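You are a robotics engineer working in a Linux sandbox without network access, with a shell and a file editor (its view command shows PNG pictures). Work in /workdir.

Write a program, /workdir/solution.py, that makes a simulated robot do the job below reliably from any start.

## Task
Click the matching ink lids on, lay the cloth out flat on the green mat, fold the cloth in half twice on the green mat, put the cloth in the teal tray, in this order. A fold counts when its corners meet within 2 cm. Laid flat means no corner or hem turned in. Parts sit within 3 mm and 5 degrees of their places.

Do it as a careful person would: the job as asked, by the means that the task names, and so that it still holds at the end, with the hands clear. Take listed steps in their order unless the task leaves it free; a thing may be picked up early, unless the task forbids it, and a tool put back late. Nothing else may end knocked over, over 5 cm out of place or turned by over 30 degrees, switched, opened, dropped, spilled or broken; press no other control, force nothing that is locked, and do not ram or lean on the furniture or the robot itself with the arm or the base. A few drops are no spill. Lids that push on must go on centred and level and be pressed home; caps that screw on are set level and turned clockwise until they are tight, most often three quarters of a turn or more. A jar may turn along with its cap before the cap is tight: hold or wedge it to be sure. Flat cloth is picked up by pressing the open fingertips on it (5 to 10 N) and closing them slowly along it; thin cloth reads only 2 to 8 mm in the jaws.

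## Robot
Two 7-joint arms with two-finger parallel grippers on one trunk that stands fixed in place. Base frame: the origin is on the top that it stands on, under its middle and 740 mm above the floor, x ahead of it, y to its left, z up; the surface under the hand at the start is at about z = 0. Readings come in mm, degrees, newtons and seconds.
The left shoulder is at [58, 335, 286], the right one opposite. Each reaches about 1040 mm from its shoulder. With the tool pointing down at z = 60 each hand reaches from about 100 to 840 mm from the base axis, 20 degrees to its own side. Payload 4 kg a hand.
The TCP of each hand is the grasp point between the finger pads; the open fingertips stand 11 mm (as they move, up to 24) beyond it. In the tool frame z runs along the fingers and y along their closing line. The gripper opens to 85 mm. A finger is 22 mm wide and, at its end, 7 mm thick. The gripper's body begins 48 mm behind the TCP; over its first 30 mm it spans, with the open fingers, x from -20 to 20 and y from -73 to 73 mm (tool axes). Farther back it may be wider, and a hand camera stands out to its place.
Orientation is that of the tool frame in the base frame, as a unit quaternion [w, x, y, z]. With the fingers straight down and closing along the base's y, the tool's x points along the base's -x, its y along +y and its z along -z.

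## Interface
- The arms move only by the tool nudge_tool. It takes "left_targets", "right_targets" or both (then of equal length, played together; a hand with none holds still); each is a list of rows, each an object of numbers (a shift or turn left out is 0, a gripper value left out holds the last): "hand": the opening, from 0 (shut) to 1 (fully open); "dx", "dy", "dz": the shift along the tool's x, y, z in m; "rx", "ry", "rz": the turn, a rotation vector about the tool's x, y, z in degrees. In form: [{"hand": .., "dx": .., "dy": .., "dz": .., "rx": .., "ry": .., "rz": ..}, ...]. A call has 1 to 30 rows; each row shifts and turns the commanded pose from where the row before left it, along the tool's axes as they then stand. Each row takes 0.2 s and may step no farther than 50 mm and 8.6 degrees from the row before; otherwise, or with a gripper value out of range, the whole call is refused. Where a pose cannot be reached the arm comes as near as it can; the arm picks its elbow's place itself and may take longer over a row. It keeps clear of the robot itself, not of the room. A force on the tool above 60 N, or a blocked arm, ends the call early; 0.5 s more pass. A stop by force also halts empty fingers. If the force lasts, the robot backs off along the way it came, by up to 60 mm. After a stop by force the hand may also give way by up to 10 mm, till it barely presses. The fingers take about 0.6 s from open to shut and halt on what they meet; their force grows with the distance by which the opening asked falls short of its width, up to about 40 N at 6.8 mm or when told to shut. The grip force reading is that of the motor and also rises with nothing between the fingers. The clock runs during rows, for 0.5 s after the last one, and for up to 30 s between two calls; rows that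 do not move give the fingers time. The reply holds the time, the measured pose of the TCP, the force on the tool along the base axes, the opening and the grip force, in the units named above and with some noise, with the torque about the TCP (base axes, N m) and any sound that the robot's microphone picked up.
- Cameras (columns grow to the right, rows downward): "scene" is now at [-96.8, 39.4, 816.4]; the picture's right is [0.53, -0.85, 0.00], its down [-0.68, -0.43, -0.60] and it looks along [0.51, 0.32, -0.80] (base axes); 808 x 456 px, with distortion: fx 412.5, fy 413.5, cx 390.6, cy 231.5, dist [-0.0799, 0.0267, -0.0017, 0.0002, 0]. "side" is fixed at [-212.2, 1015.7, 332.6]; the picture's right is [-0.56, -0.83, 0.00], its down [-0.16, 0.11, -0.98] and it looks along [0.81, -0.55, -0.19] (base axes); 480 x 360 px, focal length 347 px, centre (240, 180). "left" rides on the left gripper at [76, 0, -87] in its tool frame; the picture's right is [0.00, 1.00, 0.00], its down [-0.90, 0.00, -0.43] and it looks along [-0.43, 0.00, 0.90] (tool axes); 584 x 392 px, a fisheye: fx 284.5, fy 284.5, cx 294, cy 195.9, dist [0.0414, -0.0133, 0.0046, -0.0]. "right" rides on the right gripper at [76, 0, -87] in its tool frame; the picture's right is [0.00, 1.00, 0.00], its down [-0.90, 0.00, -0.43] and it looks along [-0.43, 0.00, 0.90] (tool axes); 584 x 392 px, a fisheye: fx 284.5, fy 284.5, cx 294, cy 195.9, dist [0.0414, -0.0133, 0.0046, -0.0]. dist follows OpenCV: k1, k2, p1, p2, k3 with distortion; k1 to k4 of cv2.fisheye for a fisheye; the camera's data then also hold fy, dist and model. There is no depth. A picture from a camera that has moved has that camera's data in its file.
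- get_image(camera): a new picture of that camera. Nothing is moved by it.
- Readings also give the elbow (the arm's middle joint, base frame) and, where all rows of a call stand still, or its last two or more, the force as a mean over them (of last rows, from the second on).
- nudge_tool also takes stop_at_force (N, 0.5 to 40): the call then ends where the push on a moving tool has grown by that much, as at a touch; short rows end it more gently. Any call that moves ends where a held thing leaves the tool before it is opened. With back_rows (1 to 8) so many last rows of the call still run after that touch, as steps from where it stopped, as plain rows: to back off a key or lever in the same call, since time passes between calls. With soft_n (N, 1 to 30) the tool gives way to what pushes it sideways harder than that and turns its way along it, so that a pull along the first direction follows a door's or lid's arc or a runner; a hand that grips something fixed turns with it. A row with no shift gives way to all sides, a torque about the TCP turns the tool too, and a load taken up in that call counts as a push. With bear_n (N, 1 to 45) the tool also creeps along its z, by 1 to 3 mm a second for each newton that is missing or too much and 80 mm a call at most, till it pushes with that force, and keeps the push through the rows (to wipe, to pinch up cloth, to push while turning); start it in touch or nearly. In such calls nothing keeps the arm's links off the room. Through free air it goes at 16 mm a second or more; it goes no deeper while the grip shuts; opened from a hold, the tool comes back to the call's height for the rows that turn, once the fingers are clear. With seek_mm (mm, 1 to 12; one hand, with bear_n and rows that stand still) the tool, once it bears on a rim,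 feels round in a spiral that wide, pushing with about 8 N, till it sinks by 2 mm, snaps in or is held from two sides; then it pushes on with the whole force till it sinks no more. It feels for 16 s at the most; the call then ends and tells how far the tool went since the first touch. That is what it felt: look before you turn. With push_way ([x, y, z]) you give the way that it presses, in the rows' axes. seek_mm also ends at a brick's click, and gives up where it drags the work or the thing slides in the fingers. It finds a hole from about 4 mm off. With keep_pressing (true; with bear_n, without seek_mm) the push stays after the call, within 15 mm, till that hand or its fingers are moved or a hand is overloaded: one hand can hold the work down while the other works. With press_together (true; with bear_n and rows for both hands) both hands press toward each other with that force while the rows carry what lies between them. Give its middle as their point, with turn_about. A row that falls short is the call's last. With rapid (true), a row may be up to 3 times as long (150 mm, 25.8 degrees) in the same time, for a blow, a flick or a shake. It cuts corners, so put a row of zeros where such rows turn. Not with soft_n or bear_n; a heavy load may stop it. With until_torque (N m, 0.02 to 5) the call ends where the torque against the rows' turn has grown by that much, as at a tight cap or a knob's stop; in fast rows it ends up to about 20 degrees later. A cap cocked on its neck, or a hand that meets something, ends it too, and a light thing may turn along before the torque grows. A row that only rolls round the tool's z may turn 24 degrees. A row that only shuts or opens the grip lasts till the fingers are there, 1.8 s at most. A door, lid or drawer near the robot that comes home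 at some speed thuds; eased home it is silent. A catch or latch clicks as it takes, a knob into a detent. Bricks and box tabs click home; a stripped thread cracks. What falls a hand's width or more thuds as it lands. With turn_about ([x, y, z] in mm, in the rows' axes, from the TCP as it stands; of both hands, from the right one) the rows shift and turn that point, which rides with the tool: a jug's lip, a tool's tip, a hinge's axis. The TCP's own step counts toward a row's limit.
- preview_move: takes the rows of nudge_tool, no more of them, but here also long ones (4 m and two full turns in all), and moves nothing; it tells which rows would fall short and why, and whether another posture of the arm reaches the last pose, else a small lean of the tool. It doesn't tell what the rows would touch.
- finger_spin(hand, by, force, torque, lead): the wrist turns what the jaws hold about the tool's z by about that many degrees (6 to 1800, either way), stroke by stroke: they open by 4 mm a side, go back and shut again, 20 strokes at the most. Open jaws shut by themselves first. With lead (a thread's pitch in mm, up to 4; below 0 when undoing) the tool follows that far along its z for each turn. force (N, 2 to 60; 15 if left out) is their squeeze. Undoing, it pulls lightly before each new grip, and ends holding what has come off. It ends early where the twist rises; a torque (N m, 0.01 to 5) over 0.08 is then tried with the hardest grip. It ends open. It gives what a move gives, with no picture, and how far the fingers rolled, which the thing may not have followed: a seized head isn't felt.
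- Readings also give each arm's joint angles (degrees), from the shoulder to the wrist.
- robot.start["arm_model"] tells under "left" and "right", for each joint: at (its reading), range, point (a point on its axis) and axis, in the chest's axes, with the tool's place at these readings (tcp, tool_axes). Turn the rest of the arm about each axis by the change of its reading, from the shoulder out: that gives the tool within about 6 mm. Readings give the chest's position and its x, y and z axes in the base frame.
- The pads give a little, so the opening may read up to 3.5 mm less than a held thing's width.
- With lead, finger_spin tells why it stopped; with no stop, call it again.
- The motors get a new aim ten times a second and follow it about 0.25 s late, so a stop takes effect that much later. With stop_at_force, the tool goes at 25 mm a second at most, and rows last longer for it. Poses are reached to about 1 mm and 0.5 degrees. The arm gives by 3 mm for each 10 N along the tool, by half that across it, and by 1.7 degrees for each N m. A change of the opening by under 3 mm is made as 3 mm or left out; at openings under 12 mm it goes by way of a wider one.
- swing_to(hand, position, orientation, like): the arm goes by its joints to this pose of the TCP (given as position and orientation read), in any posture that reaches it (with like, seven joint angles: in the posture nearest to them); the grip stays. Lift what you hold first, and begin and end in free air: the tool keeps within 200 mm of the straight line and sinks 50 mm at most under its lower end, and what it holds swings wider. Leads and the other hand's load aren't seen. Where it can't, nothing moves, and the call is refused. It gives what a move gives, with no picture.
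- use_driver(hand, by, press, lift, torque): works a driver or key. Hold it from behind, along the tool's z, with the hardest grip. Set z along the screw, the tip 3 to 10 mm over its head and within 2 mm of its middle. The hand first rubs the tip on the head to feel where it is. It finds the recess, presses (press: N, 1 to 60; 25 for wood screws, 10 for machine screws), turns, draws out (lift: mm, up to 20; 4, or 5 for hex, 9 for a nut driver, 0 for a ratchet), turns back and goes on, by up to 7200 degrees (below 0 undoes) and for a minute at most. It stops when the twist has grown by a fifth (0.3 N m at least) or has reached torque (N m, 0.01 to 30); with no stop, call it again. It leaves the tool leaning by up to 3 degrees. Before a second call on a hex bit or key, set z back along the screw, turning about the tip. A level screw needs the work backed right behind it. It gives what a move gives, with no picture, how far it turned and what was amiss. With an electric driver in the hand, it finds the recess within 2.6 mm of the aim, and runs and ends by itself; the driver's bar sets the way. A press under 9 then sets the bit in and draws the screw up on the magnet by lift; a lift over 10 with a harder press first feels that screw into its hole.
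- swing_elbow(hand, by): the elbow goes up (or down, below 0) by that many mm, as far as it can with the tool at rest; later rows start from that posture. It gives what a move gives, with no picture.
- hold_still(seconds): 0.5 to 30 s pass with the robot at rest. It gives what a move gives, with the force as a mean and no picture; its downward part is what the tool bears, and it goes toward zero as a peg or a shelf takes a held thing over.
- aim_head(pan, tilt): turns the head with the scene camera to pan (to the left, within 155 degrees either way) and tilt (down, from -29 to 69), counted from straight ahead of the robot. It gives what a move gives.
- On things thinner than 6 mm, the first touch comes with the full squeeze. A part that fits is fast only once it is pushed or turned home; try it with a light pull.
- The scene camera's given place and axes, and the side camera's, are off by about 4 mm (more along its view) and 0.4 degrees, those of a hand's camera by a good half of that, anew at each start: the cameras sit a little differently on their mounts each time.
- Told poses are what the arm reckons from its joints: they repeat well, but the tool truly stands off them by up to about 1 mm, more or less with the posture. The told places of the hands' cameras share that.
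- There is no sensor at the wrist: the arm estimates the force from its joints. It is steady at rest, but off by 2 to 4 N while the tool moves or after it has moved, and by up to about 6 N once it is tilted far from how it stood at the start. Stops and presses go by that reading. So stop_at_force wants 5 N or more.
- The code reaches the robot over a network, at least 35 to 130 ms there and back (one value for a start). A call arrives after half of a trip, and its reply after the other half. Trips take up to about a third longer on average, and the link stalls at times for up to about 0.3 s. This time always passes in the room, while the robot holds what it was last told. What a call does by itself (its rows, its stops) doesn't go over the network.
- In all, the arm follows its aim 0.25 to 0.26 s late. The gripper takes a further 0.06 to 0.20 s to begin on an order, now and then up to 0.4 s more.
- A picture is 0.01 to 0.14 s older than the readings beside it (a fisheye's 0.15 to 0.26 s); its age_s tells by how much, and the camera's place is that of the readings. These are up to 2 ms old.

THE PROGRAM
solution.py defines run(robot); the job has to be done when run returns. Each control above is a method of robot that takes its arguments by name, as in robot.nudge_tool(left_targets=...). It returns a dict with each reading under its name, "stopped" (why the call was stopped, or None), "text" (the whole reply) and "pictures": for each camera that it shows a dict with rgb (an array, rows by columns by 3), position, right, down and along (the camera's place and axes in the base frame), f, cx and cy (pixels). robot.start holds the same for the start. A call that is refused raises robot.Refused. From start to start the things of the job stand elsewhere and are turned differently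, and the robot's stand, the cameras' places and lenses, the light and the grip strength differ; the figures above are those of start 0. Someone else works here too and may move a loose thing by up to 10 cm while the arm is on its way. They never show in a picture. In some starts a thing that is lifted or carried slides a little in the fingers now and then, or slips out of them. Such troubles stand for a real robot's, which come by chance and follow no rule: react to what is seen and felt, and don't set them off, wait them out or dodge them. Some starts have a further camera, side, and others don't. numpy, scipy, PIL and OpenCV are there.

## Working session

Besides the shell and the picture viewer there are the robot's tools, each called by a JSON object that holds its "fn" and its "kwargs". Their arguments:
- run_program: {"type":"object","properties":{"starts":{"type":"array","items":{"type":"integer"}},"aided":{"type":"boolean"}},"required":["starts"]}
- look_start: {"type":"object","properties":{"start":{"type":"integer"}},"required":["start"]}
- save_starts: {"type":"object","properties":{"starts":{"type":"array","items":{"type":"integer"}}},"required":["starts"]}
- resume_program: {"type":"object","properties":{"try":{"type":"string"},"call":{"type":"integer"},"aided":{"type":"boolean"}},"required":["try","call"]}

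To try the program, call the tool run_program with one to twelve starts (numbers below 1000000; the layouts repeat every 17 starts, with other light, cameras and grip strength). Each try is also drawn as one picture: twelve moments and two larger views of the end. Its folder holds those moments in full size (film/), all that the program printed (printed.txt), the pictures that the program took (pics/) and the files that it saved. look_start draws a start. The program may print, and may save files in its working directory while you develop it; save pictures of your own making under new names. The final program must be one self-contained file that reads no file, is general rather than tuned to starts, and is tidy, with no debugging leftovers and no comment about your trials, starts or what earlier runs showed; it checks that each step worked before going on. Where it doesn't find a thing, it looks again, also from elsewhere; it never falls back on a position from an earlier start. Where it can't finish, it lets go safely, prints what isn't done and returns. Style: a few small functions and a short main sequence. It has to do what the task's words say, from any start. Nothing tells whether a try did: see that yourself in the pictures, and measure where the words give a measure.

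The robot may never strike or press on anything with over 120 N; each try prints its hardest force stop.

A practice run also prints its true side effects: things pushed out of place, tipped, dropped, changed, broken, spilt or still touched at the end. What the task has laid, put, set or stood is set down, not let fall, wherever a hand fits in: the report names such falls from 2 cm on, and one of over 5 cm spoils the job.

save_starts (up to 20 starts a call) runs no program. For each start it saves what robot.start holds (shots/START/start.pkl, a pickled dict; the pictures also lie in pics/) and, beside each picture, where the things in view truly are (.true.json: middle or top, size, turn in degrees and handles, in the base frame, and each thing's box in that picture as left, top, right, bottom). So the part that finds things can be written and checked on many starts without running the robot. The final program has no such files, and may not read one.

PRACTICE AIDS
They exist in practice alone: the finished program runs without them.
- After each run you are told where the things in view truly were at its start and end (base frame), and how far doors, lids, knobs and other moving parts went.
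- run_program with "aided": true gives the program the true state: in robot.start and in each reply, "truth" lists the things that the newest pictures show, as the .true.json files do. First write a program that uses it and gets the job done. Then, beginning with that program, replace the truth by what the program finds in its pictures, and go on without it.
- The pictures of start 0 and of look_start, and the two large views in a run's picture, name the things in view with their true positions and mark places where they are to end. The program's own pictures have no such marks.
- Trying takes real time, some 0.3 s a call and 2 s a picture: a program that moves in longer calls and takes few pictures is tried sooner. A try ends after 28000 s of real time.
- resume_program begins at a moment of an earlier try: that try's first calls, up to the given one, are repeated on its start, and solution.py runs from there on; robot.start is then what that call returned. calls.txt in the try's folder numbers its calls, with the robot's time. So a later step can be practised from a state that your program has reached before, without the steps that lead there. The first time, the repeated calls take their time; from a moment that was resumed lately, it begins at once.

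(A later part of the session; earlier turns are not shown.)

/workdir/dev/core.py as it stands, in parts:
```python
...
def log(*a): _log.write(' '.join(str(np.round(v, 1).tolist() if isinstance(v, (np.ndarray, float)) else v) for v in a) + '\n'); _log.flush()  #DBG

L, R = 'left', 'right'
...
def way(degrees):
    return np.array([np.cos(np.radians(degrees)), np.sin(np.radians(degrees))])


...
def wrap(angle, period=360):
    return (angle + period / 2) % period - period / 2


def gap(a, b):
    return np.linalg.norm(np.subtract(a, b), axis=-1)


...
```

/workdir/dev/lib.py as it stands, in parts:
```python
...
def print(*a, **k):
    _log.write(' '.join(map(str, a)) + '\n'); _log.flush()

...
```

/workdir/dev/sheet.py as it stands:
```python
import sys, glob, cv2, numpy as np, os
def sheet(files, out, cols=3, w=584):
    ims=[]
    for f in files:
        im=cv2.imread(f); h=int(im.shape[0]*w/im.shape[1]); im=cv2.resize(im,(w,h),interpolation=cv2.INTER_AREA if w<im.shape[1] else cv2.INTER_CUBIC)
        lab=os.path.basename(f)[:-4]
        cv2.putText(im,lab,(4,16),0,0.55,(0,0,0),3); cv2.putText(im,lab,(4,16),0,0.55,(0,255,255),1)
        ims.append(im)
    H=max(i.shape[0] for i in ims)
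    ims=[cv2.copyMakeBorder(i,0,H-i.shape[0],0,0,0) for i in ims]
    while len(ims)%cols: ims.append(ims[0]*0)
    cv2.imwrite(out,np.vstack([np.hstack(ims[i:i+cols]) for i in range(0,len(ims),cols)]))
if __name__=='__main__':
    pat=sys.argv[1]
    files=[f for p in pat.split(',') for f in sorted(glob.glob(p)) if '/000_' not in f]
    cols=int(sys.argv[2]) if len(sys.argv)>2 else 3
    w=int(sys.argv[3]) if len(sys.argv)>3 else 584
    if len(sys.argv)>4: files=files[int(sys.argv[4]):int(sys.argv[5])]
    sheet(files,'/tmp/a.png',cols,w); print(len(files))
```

{"fn": "run_program", "kwargs": {"starts": [2,3,14,15,16], "aided": true}}

```text
start 2: the program ran to its end; ended at 45 s after 36 calls; force stops 0; side effects: none; picture: runs/011_start2/film.png
truly, at the start (base frame, mm): ink pad block middle [448.0, 412.0, 14.0], turned -151.0 degrees; red ink pad lid middle [294.0, 367.0, 8.0], turned -138.0 degrees; green ink pad lid middle [371.0, 479.0, 8.0], turned 5.0 degrees; blue ink pad lid middle [190.0, 344.0, 8.0], turned -15.0 degrees; cloth middle [503.0, 239.0, 19.0], its own corners [[552.0, 176.0, 1.0], [464.0, 150.0, 3.0], [380.0, 269.0, 22.0], [561.0, 263.0, 3.0]], 23% lying open; green mat top [641.0, 535.0, 2.0], turned -135.0 degrees; cloth tray top [830.0, 792.0, 4.0], turned -133.0 degrees
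truly, at the end (base frame, mm): ink pad block middle [445.0, 409.0, 14.0], turned -151.0 degrees; red ink pad lid middle [303.0, 458.0, 8.0], turned -110.0 degrees; green ink pad lid middle [445.0, 409.0, 27.0], turned 29.0 degrees; blue ink pad lid middle [389.0, 378.0, 26.0], turned 27.0 degrees; cloth middle [503.0, 239.0, 19.0], its own corners [[552.0, 176.0, 1.0], [464.0, 150.0, 3.0], [380.0, 269.0, 22.0], [561.0, 263.0, 3.0]], 23% lying open; green mat top [641.0, 535.0, 2.0], turned -135.0 degrees; cloth tray top [830.0, 792.0, 4.0], turned -133.0 degrees

start 3: the program ran to its end; ended at 62 s after 49 calls; force stops 0; side effects: none; picture: runs/011_start3/film.png
truly, at the start (base frame, mm): ink pad block middle [356.0, 371.0, 13.0], turned -134.0 degrees; red ink pad lid middle [211.0, 338.0, 8.0], turned -61.0 degrees; green ink pad lid middle [330.0, 474.0, 8.0], turned -105.0 degrees; blue ink pad lid middle [279.0, 420.0, 8.0], turned 149.0 degrees; cloth middle [541.0, 203.0, 19.0], its own corners [[579.0, 148.0, 1.0], [493.0, 109.0, 1.0], [429.0, 236.0, 1.0], [623.0, 327.0, 4.0]], 33% lying open; green mat top [641.0, 535.0, 2.0], turned -135.0 degrees; cloth tray top [822.0, 819.0, 4.0], turned -135.0 degrees
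truly, at the end (base frame, mm): ink pad block middle [356.0, 370.0, 13.0], turned -134.0 degrees; red ink pad lid middle [401.0, 416.0, 25.0], turned -42.0 degrees; green ink pad lid middle [356.0, 370.0, 25.0], turned -44.0 degrees; blue ink pad lid middle [312.0, 324.0, 25.0], turned 134.0 degrees; cloth middle [541.0, 203.0, 19.0], its own corners [[579.0, 148.0, 1.0], [493.0, 109.0, 1.0], [429.0, 236.0, 1.0], [623.0, 327.0, 4.0]], 33% lying open; green mat top [641.0, 535.0, 2.0], turned -135.0 degrees; cloth tray top [822.0, 819.0, 4.0], turned -135.0 degrees; letter u block middle [283.0, 64.0, -233.0], turned -133.0 degrees

start 14: the program ran to its end; ended at 65 s after 49 calls; force stops 0; side effects: none; picture: runs/011_start14/film.png
truly, at the start (base frame, mm): ink pad block middle [311.0, 273.0, 13.0], turned 50.0 degrees; red ink pad lid middle [243.0, 337.0, 8.0], turned -35.0 degrees; green ink pad lid middle [328.0, 430.0, 8.0], turned -135.0 degrees; blue ink pad lid middle [281.0, 387.0, 8.0], turned -133.0 degrees; cloth middle [468.0, 204.0, 19.0], its own corners [[517.0, 141.0, 1.0], [428.0, 115.0, 3.0], [345.0, 234.0, 22.0], [525.0, 227.0, 3.0]], 23% lying open; green mat top [606.0, 500.0, 2.0], turned -135.0 degrees; cloth tray top [783.0, 780.0, 4.0], turned -137.0 degrees
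truly, at the end (base frame, mm): ink pad block middle [312.0, 274.0, 13.0], turned 51.0 degrees; red ink pad lid middle [271.0, 225.0, 25.0], turned 49.0 degrees; green ink pad lid middle [312.0, 274.0, 25.0], turned -41.0 degrees; blue ink pad lid middle [353.0, 323.0, 25.0], turned -128.0 degrees; cloth middle [468.0, 204.0, 19.0], its own corners [[517.0, 141.0, 1.0], [428.0, 115.0, 3.0], [345.0, 234.0, 22.0], [525.0, 227.0, 3.0]], 23% lying open; green mat top [606.0, 500.0, 2.0], turned -135.0 degrees; cloth tray top [783.0, 780.0, 4.0], turned -137.0 degrees

start 15: the program ran to its end; ended at 73 s after 49 calls; force stops 0; side effects: none; picture: runs/011_start15/film.png
truly, at the start (base frame, mm): ink pad block middle [379.0, 293.0, 13.0], turned -131.0 degrees; red ink pad lid middle [241.0, 335.0, 8.0], turned 48.0 degrees; green ink pad lid middle [345.0, 403.0, 8.0], turned 50.0 degrees; blue ink pad lid middle [246.0, 223.0, 8.0], turned 37.0 degrees; cloth middle [546.0, 151.0, 19.0], its own corners [[620.0, 107.0, 1.0], [564.0, 18.0, 1.0], [423.0, 131.0, 24.0], [556.0, 275.0, 2.0]], 32% lying open; green mat top [641.0, 464.0, 2.0], turned -135.0 degrees; cloth tray top [845.0, 718.0, 4.0], turned -133.0 degrees
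truly, at the end (base frame, mm): ink pad block middle [385.0, 291.0, 13.0], turned -131.0 degrees; red ink pad lid middle [427.0, 339.0, 25.0], turned 140.0 degrees; green ink pad lid middle [385.0, 291.0, 25.0], turned 138.0 degrees; blue ink pad lid middle [343.0, 243.0, 25.0], turned 140.0 degrees; cloth middle [546.0, 151.0, 19.0], its own corners [[620.0, 107.0, 1.0], [564.0, 18.0, 1.0], [423.0, 131.0, 24.0], [556.0, 275.0, 2.0]], 32% lying open; green mat top [641.0, 464.0, 2.0], turned -135.0 degrees; cloth tray top [845.0, 718.0, 4.0], turned -133.0 degrees

start 16: the program ran to its end; ended at 62 s after 49 calls; force stops 0; side effects: none; picture: runs/011_start16/film.png
truly, at the start (base frame, mm): ink pad block middle [407.0, 379.0, 14.0], turned -131.0 degrees; red ink pad lid middle [226.0, 326.0, 8.0], turned 40.0 degrees; green ink pad lid middle [372.0, 494.0, 8.0], turned -165.0 degrees; blue ink pad lid middle [287.0, 415.0, 8.0], turned 7.0 degrees; cloth middle [503.0, 239.0, 19.0], its own corners [[552.0, 176.0, 1.0], [464.0, 150.0, 3.0], [380.0, 269.0, 22.0], [561.0, 263.0, 3.0]], 23% lying open; green mat top [641.0, 535.0, 2.0], turned -135.0 degrees; cloth tray top [850.0, 772.0, 4.0], turned -135.0 degrees
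truly, at the end (base frame, mm): ink pad block middle [404.0, 379.0, 14.0], turned -132.0 degrees; red ink pad lid middle [446.0, 426.0, 27.0], turned 50.0 degrees; green ink pad lid middle [404.0, 378.0, 26.0], turned -130.0 degrees; blue ink pad lid middle [361.0, 331.0, 25.0], turned 48.0 degrees; cloth middle [503.0, 239.0, 19.0], its own corners [[552.0, 176.0, 1.0], [464.0, 150.0, 3.0], [380.0, 269.0, 22.0], [561.0, 263.0, 3.0]], 23% lying open; green mat top [641.0, 535.0, 2.0], turned -135.0 degrees; cloth tray top [850.0, 772.0, 4.0], turned -135.0 degrees
```

```bash
cd /workdir; for s in 2 3 14 15 16; do echo == $s; grep -E "PARAM|DEPTH|RESULT|MOVED|SLIP|heard|seek|felt" runs/011_start$s/log.txt | grep -v "^\[.*t=.*n=6.*XX" | sed 's/p=\[[^]]*\]//' | cut -c1-300; done; python3 dev/sheet.py 'runs/011_start2/pics/0[23]*_left.png,runs/011_start3/pics/00*_left.png,runs/011_start3/pics/01[0-8]*_left.png' 4 480
```

```text
== 2
MOVED red
PARAM green tilt 0.0 off 3.0 135.0 seek 4.0 dyaw 0.0
[15] t=22.6 l n=6  F=[-2.8, -0.9, 1.6] w=39.1 gf=44.5 ["left joints allow a turn about the tool's z of: [260.0, -220.0]", 'the left tool went since the first touch: [1.2, -3.0, -7.6]', 'heard: snap', 'stopped in row 6 (left hand): it sank and bears again, or is held from two sides; the commanded pos
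['heard: snap', 'stopped in row 6 (left hand): it sank and bears again, or is held from two sides; the commanded pose is now the measured one']
DEPTH green 19.0
RESULT green [447.0, 412.0, 27.0] 1 [0.0, 0.0]
PARAM blue tilt -23.0 off 3.0 315.0 seek 4.0 dyaw -2.0
[31] t=42.0 l n=6  F=[-2.2, -2.4, 1.6] w=38.8 gf=44.7 ["left joints allow a turn about the tool's z of: [260.0, -230.0]", 'the left tool went since the first touch: [-3.4, -1.9, -7.5]', 'heard: snap', 'stopped in row 6 (left hand): it sank and bears again, or is held from two sides; the commanded po
['heard: snap', 'stopped in row 6 (left hand): it sank and bears again, or is held from two sides; the commanded pose is now the measured one']
DEPTH blue 18.9
RESULT blue [389.0, 378.0, 26.0] 1 [-3.0, -3.0]
== 3
PARAM red tilt -20.0 off 4.5 180.0 seek 6.0 dyaw 2.0
[12] t=20.9 l n=6  F=[0.5, -1.6, 0.9] w=38.8 gf=29.3 ["left joints allow a turn about the tool's z of: [270.0, -210.0]", 'the left tool went since the first touch: [4.0, 2.0, -7.7]', 'heard: snap', 'stopped in row 6 (left hand): it sank and bears again, or is held from two sides; the commanded pose 
['heard: snap', 'stopped in row 6 (left hand): it sank and bears again, or is held from two sides; the commanded pose is now the measured one']
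DEPTH red 17.2
RESULT red [402.0, 417.0, 25.0] 0 [2.0, 0.0]
PARAM green tilt 0.0 off 3.0 90.0 seek 6.0 dyaw 0.0
[28] t=38.7 l n=6  F=[0.4, -2.0, 2.5] w=38.8 gf=29.2 ["left joints allow a turn about the tool's z of: [290.0, -210.0]", 'the left tool went since the first touch: [-0.1, -2.5, -7.6]', 'heard: snap', 'stopped in row 6 (left hand): it sank and bears again, or is held from two sides; the commanded pos
['heard: snap', 'stopped in row 6 (left hand): it sank and bears again, or is held from two sides; the commanded pose is now the measured one']
DEPTH green 21.2
RESULT green [357.0, 371.0, 25.0] 0 [-1.0, 0.0]
PARAM blue tilt -4.0 off 4.5 180.0 seek 6.0 dyaw -2.0
[44] t=59.4 l n=6  F=[-0.6, -1.2, 0.8] w=38.8 gf=29.1 ["left joints allow a turn about the tool's z of: [300.0, -210.0]", 'the left tool went since the first touch: [3.4, 3.7, -7.6]', 'heard: snap', 'stopped in row 6 (left hand): it sank and bears again, or is held from two sides; the commanded pose
['heard: snap', 'stopped in row 6 (left hand): it sank and bears again, or is held from two sides; the commanded pose is now the measured one']
DEPTH blue 17.5
RESULT blue [312.0, 324.0, 25.0] 0 [-1.0, -1.0]
== 14
PARAM red tilt -14.0 off 4.5 315.0 seek 6.0 dyaw -2.0
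[12] t=21.5 l n=6  F=[-0.4, 1.2, 0.3] w=38.8 gf=37.7 ["left joints allow a turn about the tool's z of: [320.0, -190.0]", 'the left tool went since the first touch: [-1.4, 2.3, -7.6]', 'heard: snap', 'stopped in row 6 (left hand): it sank and bears again, or is held from two sides; the commanded pose
['heard: snap', 'stopped in row 6 (left hand): it sank and bears again, or is held from two sides; the commanded pose is now the measured one']
DEPTH red 17.6
RESULT red [271.0, 224.0, 25.0] 0 [1.0, 0.0]
PARAM green tilt 0.0 off 3.0 0.0 seek 4.0 dyaw -2.0
[28] t=42.4 l n=6  F=[-0.2, 1.0, 1.6] w=39.2 gf=37.6 ["left joints allow a turn about the tool's z of: [320.0, -190.0]", 'the left tool went since the first touch: [-1.7, -1.5, -7.7]', 'heard: snap', 'stopped in row 6 (left hand): it sank and bears again, or is held from two sides; the commanded pos
['heard: snap', 'stopped in row 6 (left hand): it sank and bears again, or is held from two sides; the commanded pose is now the measured one']
DEPTH green 17.4
RESULT green [313.0, 273.0, 25.0] 0 [1.0, 0.0]
PARAM blue tilt -5.0 off 4.5 45.0 seek 6.0 dyaw 2.0
[44] t=62.3 l n=6  F=[0.4, 0.5, 0.4] w=38.8 gf=37.8 ["left joints allow a turn about the tool's z of: [300.0, -200.0]", 'the left tool went since the first touch: [-2.9, -4.2, -7.6]', 'heard: snap', 'stopped in row 6 (left hand): it sank and bears again, or is held from two sides; the commanded pose
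['heard: snap', 'stopped in row 6 (left hand): it sank and bears again, or is held from two sides; the commanded pose is now the measured one']
DEPTH blue 20.4
RESULT blue [353.0, 323.0, 25.0] 0 [-1.0, 1.0]
== 15
PARAM red tilt -16.0 off 3.0 135.0 seek 4.0 dyaw 2.0
[12] t=24.1 l n=6  F=[-1.5, 0.3, 2.3] w=38.9 gf=24.9 ["left joints allow a turn about the tool's z of: [280.0, -200.0]", 'the left tool went since the first touch: [3.1, -2.9, -7.8]', 'heard: snap', 'stopped in row 6 (left hand): it sank and bears again, or is held from two sides; the commanded pose
['heard: snap', 'stopped in row 6 (left hand): it sank and bears again, or is held from two sides; the commanded pose is now the measured one']
DEPTH red 16.1
RESULT red [422.0, 340.0, 25.0] 0 [1.0, -2.0]
PARAM green tilt 0.0 off 3.0 45.0 seek 4.0 dyaw -2.0
[28] t=47.3 l n=6  F=[-2.7, 0.7, 0.3] w=39.3 gf=24.9 ["left joints allow a turn about the tool's z of: [300.0, -190.0]", 'the left tool went since the first touch: [4.9, -0.8, -1.2]', 'heard: snap', 'stopped in row 6 (left hand): it sank and bears again, or is held from two sides; the commanded pose
['heard: snap', 'stopped in row 6 (left hand): it sank and bears again, or is held from two sides; the commanded pose is now the measured one']
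DEPTH green 18.3
RESULT green [385.0, 292.0, 25.0] 0 [5.0, 1.0]
PARAM blue tilt -7.0 off 3.0 180.0 seek 6.0 dyaw 2.0
[44] t=70.0 l n=6  F=[-0.1, -0.1, 2.7] w=38.9 gf=24.5 ["left joints allow a turn about the tool's z of: [310.0, -190.0]", 'the left tool went since the first touch: [2.6, 2.1, -7.7]', 'heard: snap', 'stopped in row 6 (left hand): it sank and bears again, or is held from two sides; the commanded pose
['heard: snap', 'stopped in row 6 (left hand): it sank and bears again, or is held from two sides; the commanded pose is now the measured one']
DEPTH blue 17.8
RESULT blue [343.0, 243.0, 25.0] 0 [0.0, -1.0]
== 16
PARAM red tilt -19.0 off 3.0 135.0 seek 6.0 dyaw 2.0
[12] t=21.9 l n=6  F=[-2.2, 0.9, 1.2] w=39.2 gf=26.7 ["left joints allow a turn about the tool's z of: [260.0, -200.0]", 'the left tool went since the first touch: [1.5, -2.1, -7.6]', 'heard: snap', 'stopped in row 6 (left hand): it sank and bears again, or is held from two sides; the commanded pose
['heard: snap', 'stopped in row 6 (left hand): it sank and bears again, or is held from two sides; the commanded pose is now the measured one']
DEPTH red 20.0
RESULT red [449.0, 427.0, 27.0] 1 [0.0, 0.0]
PARAM green tilt 0.0 off 3.0 315.0 seek 6.0 dyaw 2.0
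[28] t=40.3 l n=6  F=[-0.4, 1.9, 1.1] w=38.9 gf=27.0 ["left joints allow a turn about the tool's z of: [290.0, -200.0]", 'the left tool went since the first touch: [-4.3, -0.4, -7.6]', 'heard: snap', 'stopped in row 6 (left hand): it sank and bears again, or is held from two sides; the commanded pos
['heard: snap', 'stopped in row 6 (left hand): it sank and bears again, or is held from two sides; the commanded pose is now the measured one']
DEPTH green 19.2
RESULT green [406.0, 379.0, 26.0] 1 [-1.0, 0.0]
PARAM blue tilt -2.0 off 3.0 135.0 seek 6.0 dyaw -2.0
[44] t=58.4 l n=6  F=[0.5, -0.9, 0.8] w=39.2 gf=26.9 ["left joints allow a turn about the tool's z of: [290.0, -200.0]", 'the left tool went since the first touch: [-1.0, 0.3, -7.4]', 'heard: snap', 'stopped in row 6 (left hand): it sank and bears again, or is held from two sides; the commanded pose
['heard: snap', 'stopped in row 6 (left hand): it sank and bears again, or is held from two sides; the commanded pose is now the measured one']
DEPTH blue 17.4
RESULT blue [361.0, 331.0, 25.0] 1 [-2.0, 0.0]
9
```

View /tmp/a.png

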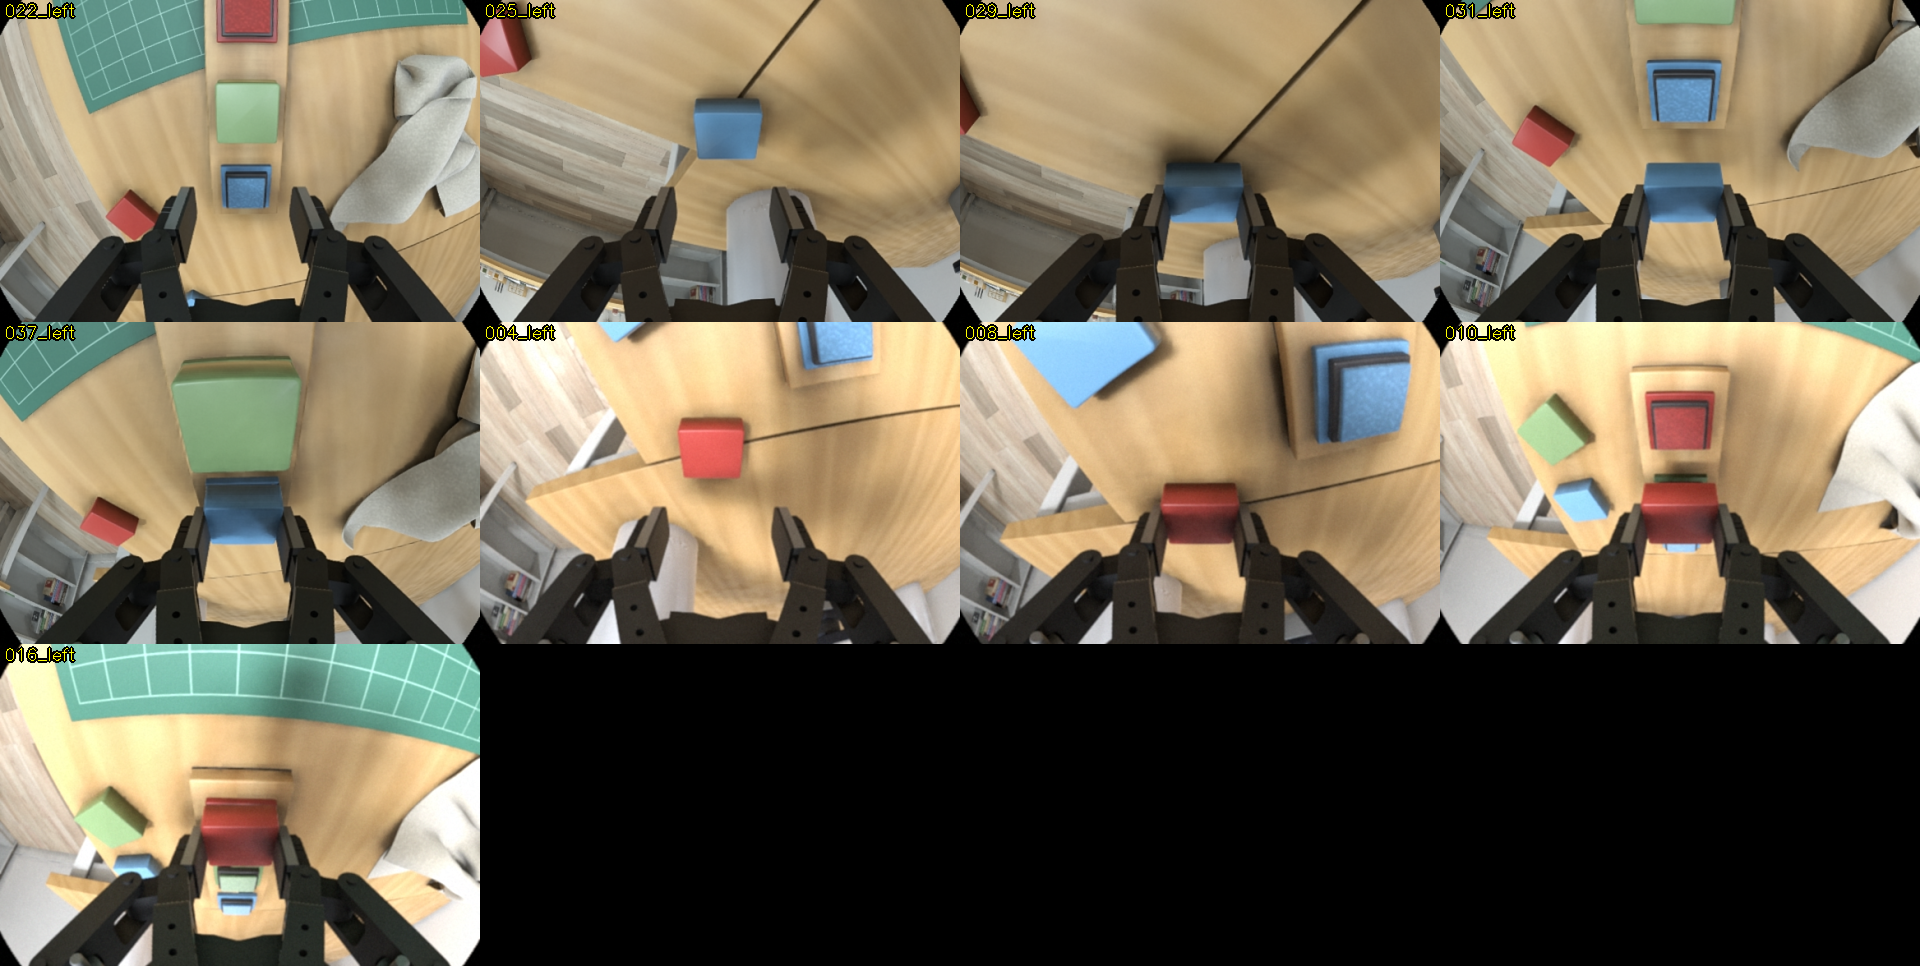

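```bash
cd /workdir; python3 - <<'EOF'
import pickle,numpy as np
from scipy.spatial.transform import Rotation as Rot
for k in range(17):
    s=pickle.load(open(f'shots/{k}/start.pkl','rb'))
    o=[]
    for h in ('left','right'):
        p=s['pictures'][h]; q=s[h+'_orientation']; R=Rot.from_quat([*q[1:],q[0]])
        rgb=p['rgb'][:220,60:520]
        o.append((p['rgb'].shape[:2],p['f'],p['cx'],p['cy'],R.inv().apply(np.array(p['position'])-s[h+'_position']).round(0).tolist(),R.inv().apply(p['along']).round(2).tolist(),round(float((rgb.max(2)>252).mean()),2),int(np.median(rgb))))
    p=s['pictures']['scene']
    print(k,o[0],o[1][-2:],round(float((p['rgb'].max(2)>252).mean()),2),int(np.median(p['rgb'])),p['f'],p['position'])
EOF
```

```text
0 ((392, 584), 284.5, 294.0, 195.9, [75.0, 0.0, -86.0], [-0.43, -0.0, 0.9], 0.04, 184) (0.0, 164) 0.0 153 412.5 [-96.8  39.4 816.4]
1 ((392, 584), 284.5, 294.0, 195.9, [76.0, -0.0, -87.0], [-0.43, -0.0, 0.9], 0.03, 179) (0.0, 166) 0.0 145 367.7 [-84.5  24.9 823.6]
2 ((392, 584), 284.5, 294.0, 195.9, [76.0, 1.0, -86.0], [-0.43, -0.0, 0.9], 0.02, 180) (0.0, 159) 0.0 144 349.7 [-90.1  25.9 816.6]
3 ((392, 584), 284.5, 294.0, 195.9, [76.0, -0.0, -86.0], [-0.43, -0.0, 0.9], 0.26, 213) (0.0, 163) 0.06 172 307.5 [-93.   37.1 819.3]
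4 ((392, 584), 284.5, 294.0, 195.9, [76.0, -0.0, -86.0], [-0.43, 0.0, 0.9], 0.0, 164) (0.0, 141) 0.0 152 366.8 [-86.1  30.  824. ]
5 ((392, 584), 284.5, 294.0, 195.9, [76.0, 0.0, -86.0], [-0.43, 0.0, 0.9], 0.0, 159) (0.0, 158) 0.0 158 347.6 [-85.2  30.8 825.6]
6 ((392, 584), 284.5, 294.0, 195.9, [76.0, -1.0, -86.0], [-0.43, 0.0, 0.9], 0.0, 164) (0.0, 136) 0.0 147 399.6 [-86.3  26.7 821.9]
7 ((392, 584), 284.5, 294.0, 195.9, [75.0, -1.0, -87.0], [-0.43, 0.0, 0.9], 0.0, 144) (0.0, 145) 0.0 147 382.7 [-97.3  51.7 826.4]
8 ((392, 584), 284.5, 294.0, 195.9, [75.0, 0.0, -87.0], [-0.43, -0.0, 0.9], 0.0, 148) (0.0, 148) 0.0 140 302.7 [-84.8  30.2 825.9]
9 ((392, 584), 284.5, 294.0, 195.9, [76.0, 1.0, -86.0], [-0.43, -0.0, 0.9], 0.49, 212) (0.0, 164) 0.0 157 412.7 [-96.2  40.6 818. ]
10 ((392, 584), 284.5, 294.0, 195.9, [76.0, 0.0, -87.0], [-0.43, 0.0, 0.9], 0.0, 182) (0.26, 209) 0.04 181 335.0 [-97.6  42.6 817.8]
11 ((392, 584), 284.5, 294.0, 195.9, [76.0, -0.0, -86.0], [-0.43, 0.0, 0.9], 0.04, 180) (0.0, 169) 0.01 162 406.5 [-86.8  21.5 818.8]
12 ((392, 584), 284.5, 294.0, 195.9, [76.0, 0.0, -86.0], [-0.43, -0.0, 0.9], 0.0, 142) (0.01, 160) 0.0 150 314.3 [-87.2  37.9 827.6]
13 ((392, 584), 284.5, 294.0, 195.9, [76.0, 0.0, -86.0], [-0.43, 0.0, 0.9], 0.0, 170) (0.0, 149) 0.0 142 319.2 [-95.6  54.2 831.5]
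14 ((392, 584), 284.5, 294.0, 195.9, [76.0, 1.0, -86.0], [-0.43, -0.0, 0.9], 0.64, 233) (0.0, 160) 0.0 154 399.0 [-90.7  28.2 816.9]
15 ((392, 584), 284.5, 294.0, 195.9, [75.0, -0.0, -87.0], [-0.43, 0.0, 0.9], 0.02, 196) (0.02, 176) 0.0 159 300.4 [-104.2   44.7  812.7]
16 ((392, 584), 284.5, 294.0, 195.9, [76.0, 0.0, -86.0], [-0.43, -0.0, 0.9], 0.07, 197) (0.0, 137) 0.01 159 351.2 [-88.1  35.6 824.7]
```

```bash
cd /workdir; cat > dev/vision.py <<'EOF'


# ---------------------------------------------------------------- seeing

HUES = {'red': (-28, 28, 0.28), 'green': (-143, -100, 0.12), 'blue': (115, 185, 0.12),
        'mat': (-178, -143, 0.2), 'wood': (-100, -32, 0.17)}   # from, to, least saturation


def project(picture, points):
    """The pixels at which a picture shows these points; NaN for those behind the camera."""
    rays = np.asarray(points, float) - picture['position']
    x, y, z = (rays @ np.asarray(picture[axis]) for axis in ('right', 'down', 'along'))
    k = picture.get('dist') or [0] * 5
    z = np.where(z > 1, z, np.nan)
    if picture.get('model') == 'fisheye':
        r = np.hypot(x, y) + 1e-9
        t = np.arctan2(r, z)
        scale = t * np.polyval([*k[3::-1], 1], t * t) / r
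        u, v = x * scale, y * scale
    else:
        x, y = x / z, y / z
        r2 = np.where(x * x + y * y < 3, x * x + y * y, np.nan)
        scale = np.polyval([k[4], k[1], k[0], 1], r2)
        u = x * scale + 2 * k[2] * x * y + k[3] * (r2 + 2 * x * x)
        v = y * scale + 2 * k[3] * x * y + k[2] * (r2 + 2 * y * y)
    return picture['cx'] + picture['f'] * u, picture['cy'] + picture.get('fy', picture['f']) * v


class View:
    """A picture redrawn as a map of the level plane at height z, round a centre."""

    def __init__(self, picture, centre, half, z, grain=1.0):
        self.eye, self.z, self.grain = np.asarray(picture['position'], float), z, grain
        self.origin = np.asarray(centre[:2], float) - half
        ticks = np.arange(0, 2 * half, grain)
        self.xy = self.origin + np.dstack(np.meshgrid(ticks, ticks))
        u, v = project(picture, np.dstack([self.xy, np.full(self.xy.shape[:2], z)]))
        u, v = (np.nan_to_num(c, nan=-9).astype(np.float32) for c in (u, v))
        rgb = cv2.GaussianBlur(picture['rgb'].astype(np.float32), (0, 0), 0.6)
        self.rgb = cv2.remap(rgb, u, v, cv2.INTER_LINEAR)
        self.seen = (u > 1) & (v > 1) & (u < rgb.shape[1] - 2) & (v < rgb.shape[0] - 2)
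        if picture.get('model') == 'fisheye':
            du, dv = (u - picture['cx']) / picture['f'], (v - picture['cy']) / picture['f']
            self.seen &= (np.hypot(du, dv) < 1.03) & ((dv < 0.11) | ((abs(du) < 0.28) & (dv < 0.5)))
        r, self.light, b = np.moveaxis(np.log(self.rgb + 4), 2, 0)
        self.redness, self.blueness = r - self.light, b - self.light

    def coloured(self, name):
        low, high, least = HUES[name]
        hue = np.degrees(np.arctan2(self.blueness, self.redness))
        return (self.seen & ((hue - low) % 360 < high - low) & (self.rgb.max(2) > 25)
                & (np.hypot(self.redness, self.blueness) > least))

    def disc(self, diameter):
        return cv2.getStructuringElement(cv2.MORPH_ELLIPSE, (int(diameter / self.grain) | 1,) * 2)

    def tidied(self, mask, bridge, least):
        """The mask without gaps under bridge mm and without parts thinner than least mm."""
        mask = cv2.morphologyEx(mask.astype(np.uint8), cv2.MORPH_CLOSE, self.disc(bridge))
        return cv2.morphologyEx(mask, cv2.MORPH_OPEN, self.disc(least)) > 0

    def blobs(self, mask, smallest, largest):
        """The connected parts of a mask whose area in square mm is in the range, large ones first."""
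        labels, count = ndimage.label(mask)
        areas = np.bincount(labels.ravel(), minlength=count + 1) * self.grain ** 2
        return [labels == i for i in np.argsort(-areas) if i and smallest <= areas[i] <= largest]

    def at(self, mask, xy):
        """The values of a map at these places."""
        col, line = np.moveaxis((np.asarray(xy) - self.origin) / self.grain, -1, 0)
        return ndimage.map_coordinates(mask.astype(np.float32), [np.atleast_1d(line), np.atleast_1d(col)], order=1)

    def drawn(self, xy, z):
        """Where the map shows a point that is at height z."""
        return self.eye[:2] + (xy - self.eye[:2]) * (self.eye[2] - self.z) / (self.eye[2] - z)

    def inside(self, points):
        """How far each place of the map lies within the hull of the points, in mm."""
        hull = cv2.convexHull(np.float32(points))[:, 0]
        sides = np.roll(hull, -1, 0) - hull
        inward = sides[:, ::-1] * [-1, 1] / (np.linalg.norm(sides, axis=1, keepdims=True) + 1e-9)
        return (self.xy @ inward.T - (hull * inward).sum(1)).min(2)


def rectangle(centre, yaw, length, width):
    return np.array([centre + a * length / 2 * way(yaw) + b * width / 2 * way(yaw + 90)
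                     for a, b in ((1, 1), (-1, 1), (-1, -1), (1, -1))])
EOF
cat > dev/lids.py <<'EOF'


# ---------------------------------------------------------------- the ink lids

COLOURS = ('red', 'green', 'blue')
LID = ((39, 0), (39, 16))                    # outlines as squares: side and height, mm
PAD = ((39, 10), (39, 17), (29, 25.5))
LID_ON_PAD = ((39, 10), (39, 33))
PAD_PITCH = 65
PAD_RISE = 17                                # a seated lid is this much higher than a lying one


def colour_spots(view, colour):
    """The middle of each patch of an ink colour, and how clearly it shows the dark rim of a pad."""
    lines = cv2.morphologyEx(np.log(view.rgb.max(2) + 4), cv2.MORPH_BLACKHAT, view.disc(11))
    patches = view.blobs(view.tidied(view.tidied(view.coloured(colour), 1, 3), 7, 13), 450, 4200)
    inner = lambda middle: gap(view.xy, middle) < 17
    middles = [view.xy[patch].mean(0) for patch in patches]
    return [(middle, np.percentile(lines[inner(middle)], 92)) for middle in middles]


def row_misfit(spots):
    """How far three spots are from being the row of pads, in mm."""
    first, middle, last = min(((a, b, c) for i in range(3) for a, b, c in [np.roll(spots, i, 0)]),
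                              key=lambda r: gap((r[0] + r[2]) / 2, r[1]))
    return gap((first + last) / 2, middle) + abs(gap(first, last) - 2 * PAD_PITCH) / 2


def ink_things(picture, centre):
    """The places of the pads and of the loose lids by colour, or None if the row of pads isn't seen."""
    view = View(picture, centre, 330, 17, 1.5)
    spots = [colour_spots(view, colour) for colour in COLOURS]
    cost = lambda three: row_misfit([s[0] for s in three]) - 10 * min(sum(s[1] for s in three), 1)
    pads = min(product(*spots), key=cost, default=None)
    if pads is None or row_misfit([s[0] for s in pads]) > 14:
        return None
    lids = {colour: min((s for s in found if s is not pad), key=lambda s: gap(s[0], pad[0]))[0]
            for colour, found, pad in zip(COLOURS, spots, pads) if len(found) > 1}
    return {colour: pad[0] for colour, pad in zip(COLOURS, pads)}, lids


def fit_square(picture, colour, near, shape):
    """Place and yaw of the thing of this colour and shape that a close picture shows near a place."""
    view = View(picture, near, 60, shape[-1][1], 1.0)
    patches = view.blobs(view.tidied(view.tidied(view.coloured(colour), 1, 2), 7, 9), 500, 4200)
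    if not patches:
        return None
    patch = min(patches, key=lambda p: gap(view.xy[p].mean(0), near))
    other = np.any([view.coloured(name) for name in HUES if name != colour], 0)
    votes = patch * 1.0 - (other & ~patch) - 0.15 * ~patch

    def cover(p):
        corners = [view.drawn(rectangle(p[:2], p[2], side, side), z) for side, z in shape]
        return np.clip(view.inside(np.vstack(corners)) / 1.5 + 0.5, 0, 1)

    loss = lambda p: -(cover(p) * votes).sum()
    start = min((np.r_[view.xy[patch].mean(0), yaw] for yaw in range(0, 90, 10)), key=loss)
    best = optimize.minimize(loss, start, method='Nelder-Mead', options={
        'initial_simplex': start + np.vstack([np.zeros(3), np.diag([3, 3, 6])]), 'xatol': 0.1, 'fatol': 0.2}).x
    covered = cover(best) > 0.5
    fit_square.q = ((covered & patch).sum() / covered.sum(), (covered & patch).sum() / patch.sum(), view.seen[covered].mean())  #DBG
    whole = view.seen[covered].mean() > 0.97 and (covered & patch).sum() > 0.6 * covered.sum()
    return (best[:2], best[2]) if whole else None
EOF
cat > dev/tlid.py <<'EOF'
import os,glob,json,sys
os.chdir('/tmp')
exec(''.join(open('/workdir/dev/'+f).read() for f in ('core.py','vision.py','lids.py')))
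os.chdir('/workdir')
def tp(T):
    blk=np.array(T['ink pad block']['centre'][:2]); by=T['ink pad block']['yaw']
    return {c:blk+s*way(by) for c,s in zip(COLOURS,(-65,0,65))}, {c:np.array(T[c+' ink pad lid']['centre'][:2]) for c in COLOURS}, by
def chk(name,pic,T):
    t=time.time(); r=ink_things(pic,(380,340)); P,Ld,_=tp(T)
    if r is None: print(name,'NONE'); return
    v=View(pic,(380,340),330,17,1.5)
    print(name,[round(gap(r[0][c],P[c])) for c in COLOURS],[round(gap(r[1][c],Ld[c])) if c in r[1] else None for c in COLOURS],[[round(float(s[1]),2) for s in colour_spots(v,c)] for c in COLOURS],round(time.time()-t,2))
for s in range(17):
    S=pickle.load(open(f'shots/{s}/start.pkl','rb'))
    T={t['name']:t for t in json.load(open(glob.glob(f'shots/{s}/pics/*scene*.true.json')[0]))['things']}
    chk(s,S['pictures']['scene'],T)
for f in sorted(glob.glob('runs/009_*/look002_left.pkl')):
    cam,T,_=pickle.load(open(f,'rb')); chk(f,cam,T)
for f in sorted(glob.glob('runs/009_*/look*_left.pkl'))+sorted(glob.glob('runs/011_*/look*_left.pkl')):
    cam,T,_=pickle.load(open(f,'rb')); P,Ld,by=tp(T); o=[]
    c0=np.array(cam['position']); a=np.array(cam['along']); c0=(c0-a*c0[2]/a[2])[:2]
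    if cam['position'][2]>250: continue
    for c in COLOURS:
        t=T[c+' ink pad lid']
        on=gap(Ld[c],P[c])<5 and t['centre'][2]<29
        for nm,xy,y,sh in (('lid',Ld[c],t['yaw'],LID),('on',P[c],by,LID_ON_PAD) if on else ('pad',P[c],by,PAD)):
            if gap(xy,c0)>45 or (nm=='lid' and t['centre'][2]>9.5) or cam['position'][2]<100: continue
            t0=time.time(); r=fit_square(cam,c,xy+[5,-4],sh)
            o.append((c[0]+nm,None if r is None else (np.round(r[0]-xy,1).tolist(),round(float(wrap(r[1]-y,90)),1)),np.round(fit_square.q,2).tolist()))
    if o: print(f[5:-9],o)
EOF
python3 dev/tlid.py
```

```text
Traceback (most recent call last):
  File "/workdir/dev/tlid.py", line 16, in <module>
    chk(s,S['pictures']['scene'],T)
    ~~~^^^^^^^^^^^^^^^^^^^^^^^^^^^^
  File "/workdir/dev/tlid.py", line 9, in chk
    t=time.time(); r=ink_things(pic,(380,340)); P,Ld,_=tp(T)
                     ~~~~~~~~~~^^^^^^^^^^^^^^^
  File "<string>", line 284, in ink_things
  File "<string>", line 203, in __init__
  File "<string>", line 179, in project
ValueError: The truth value of an array with more than one element is ambiguous. Use a.any() or a.all()
```

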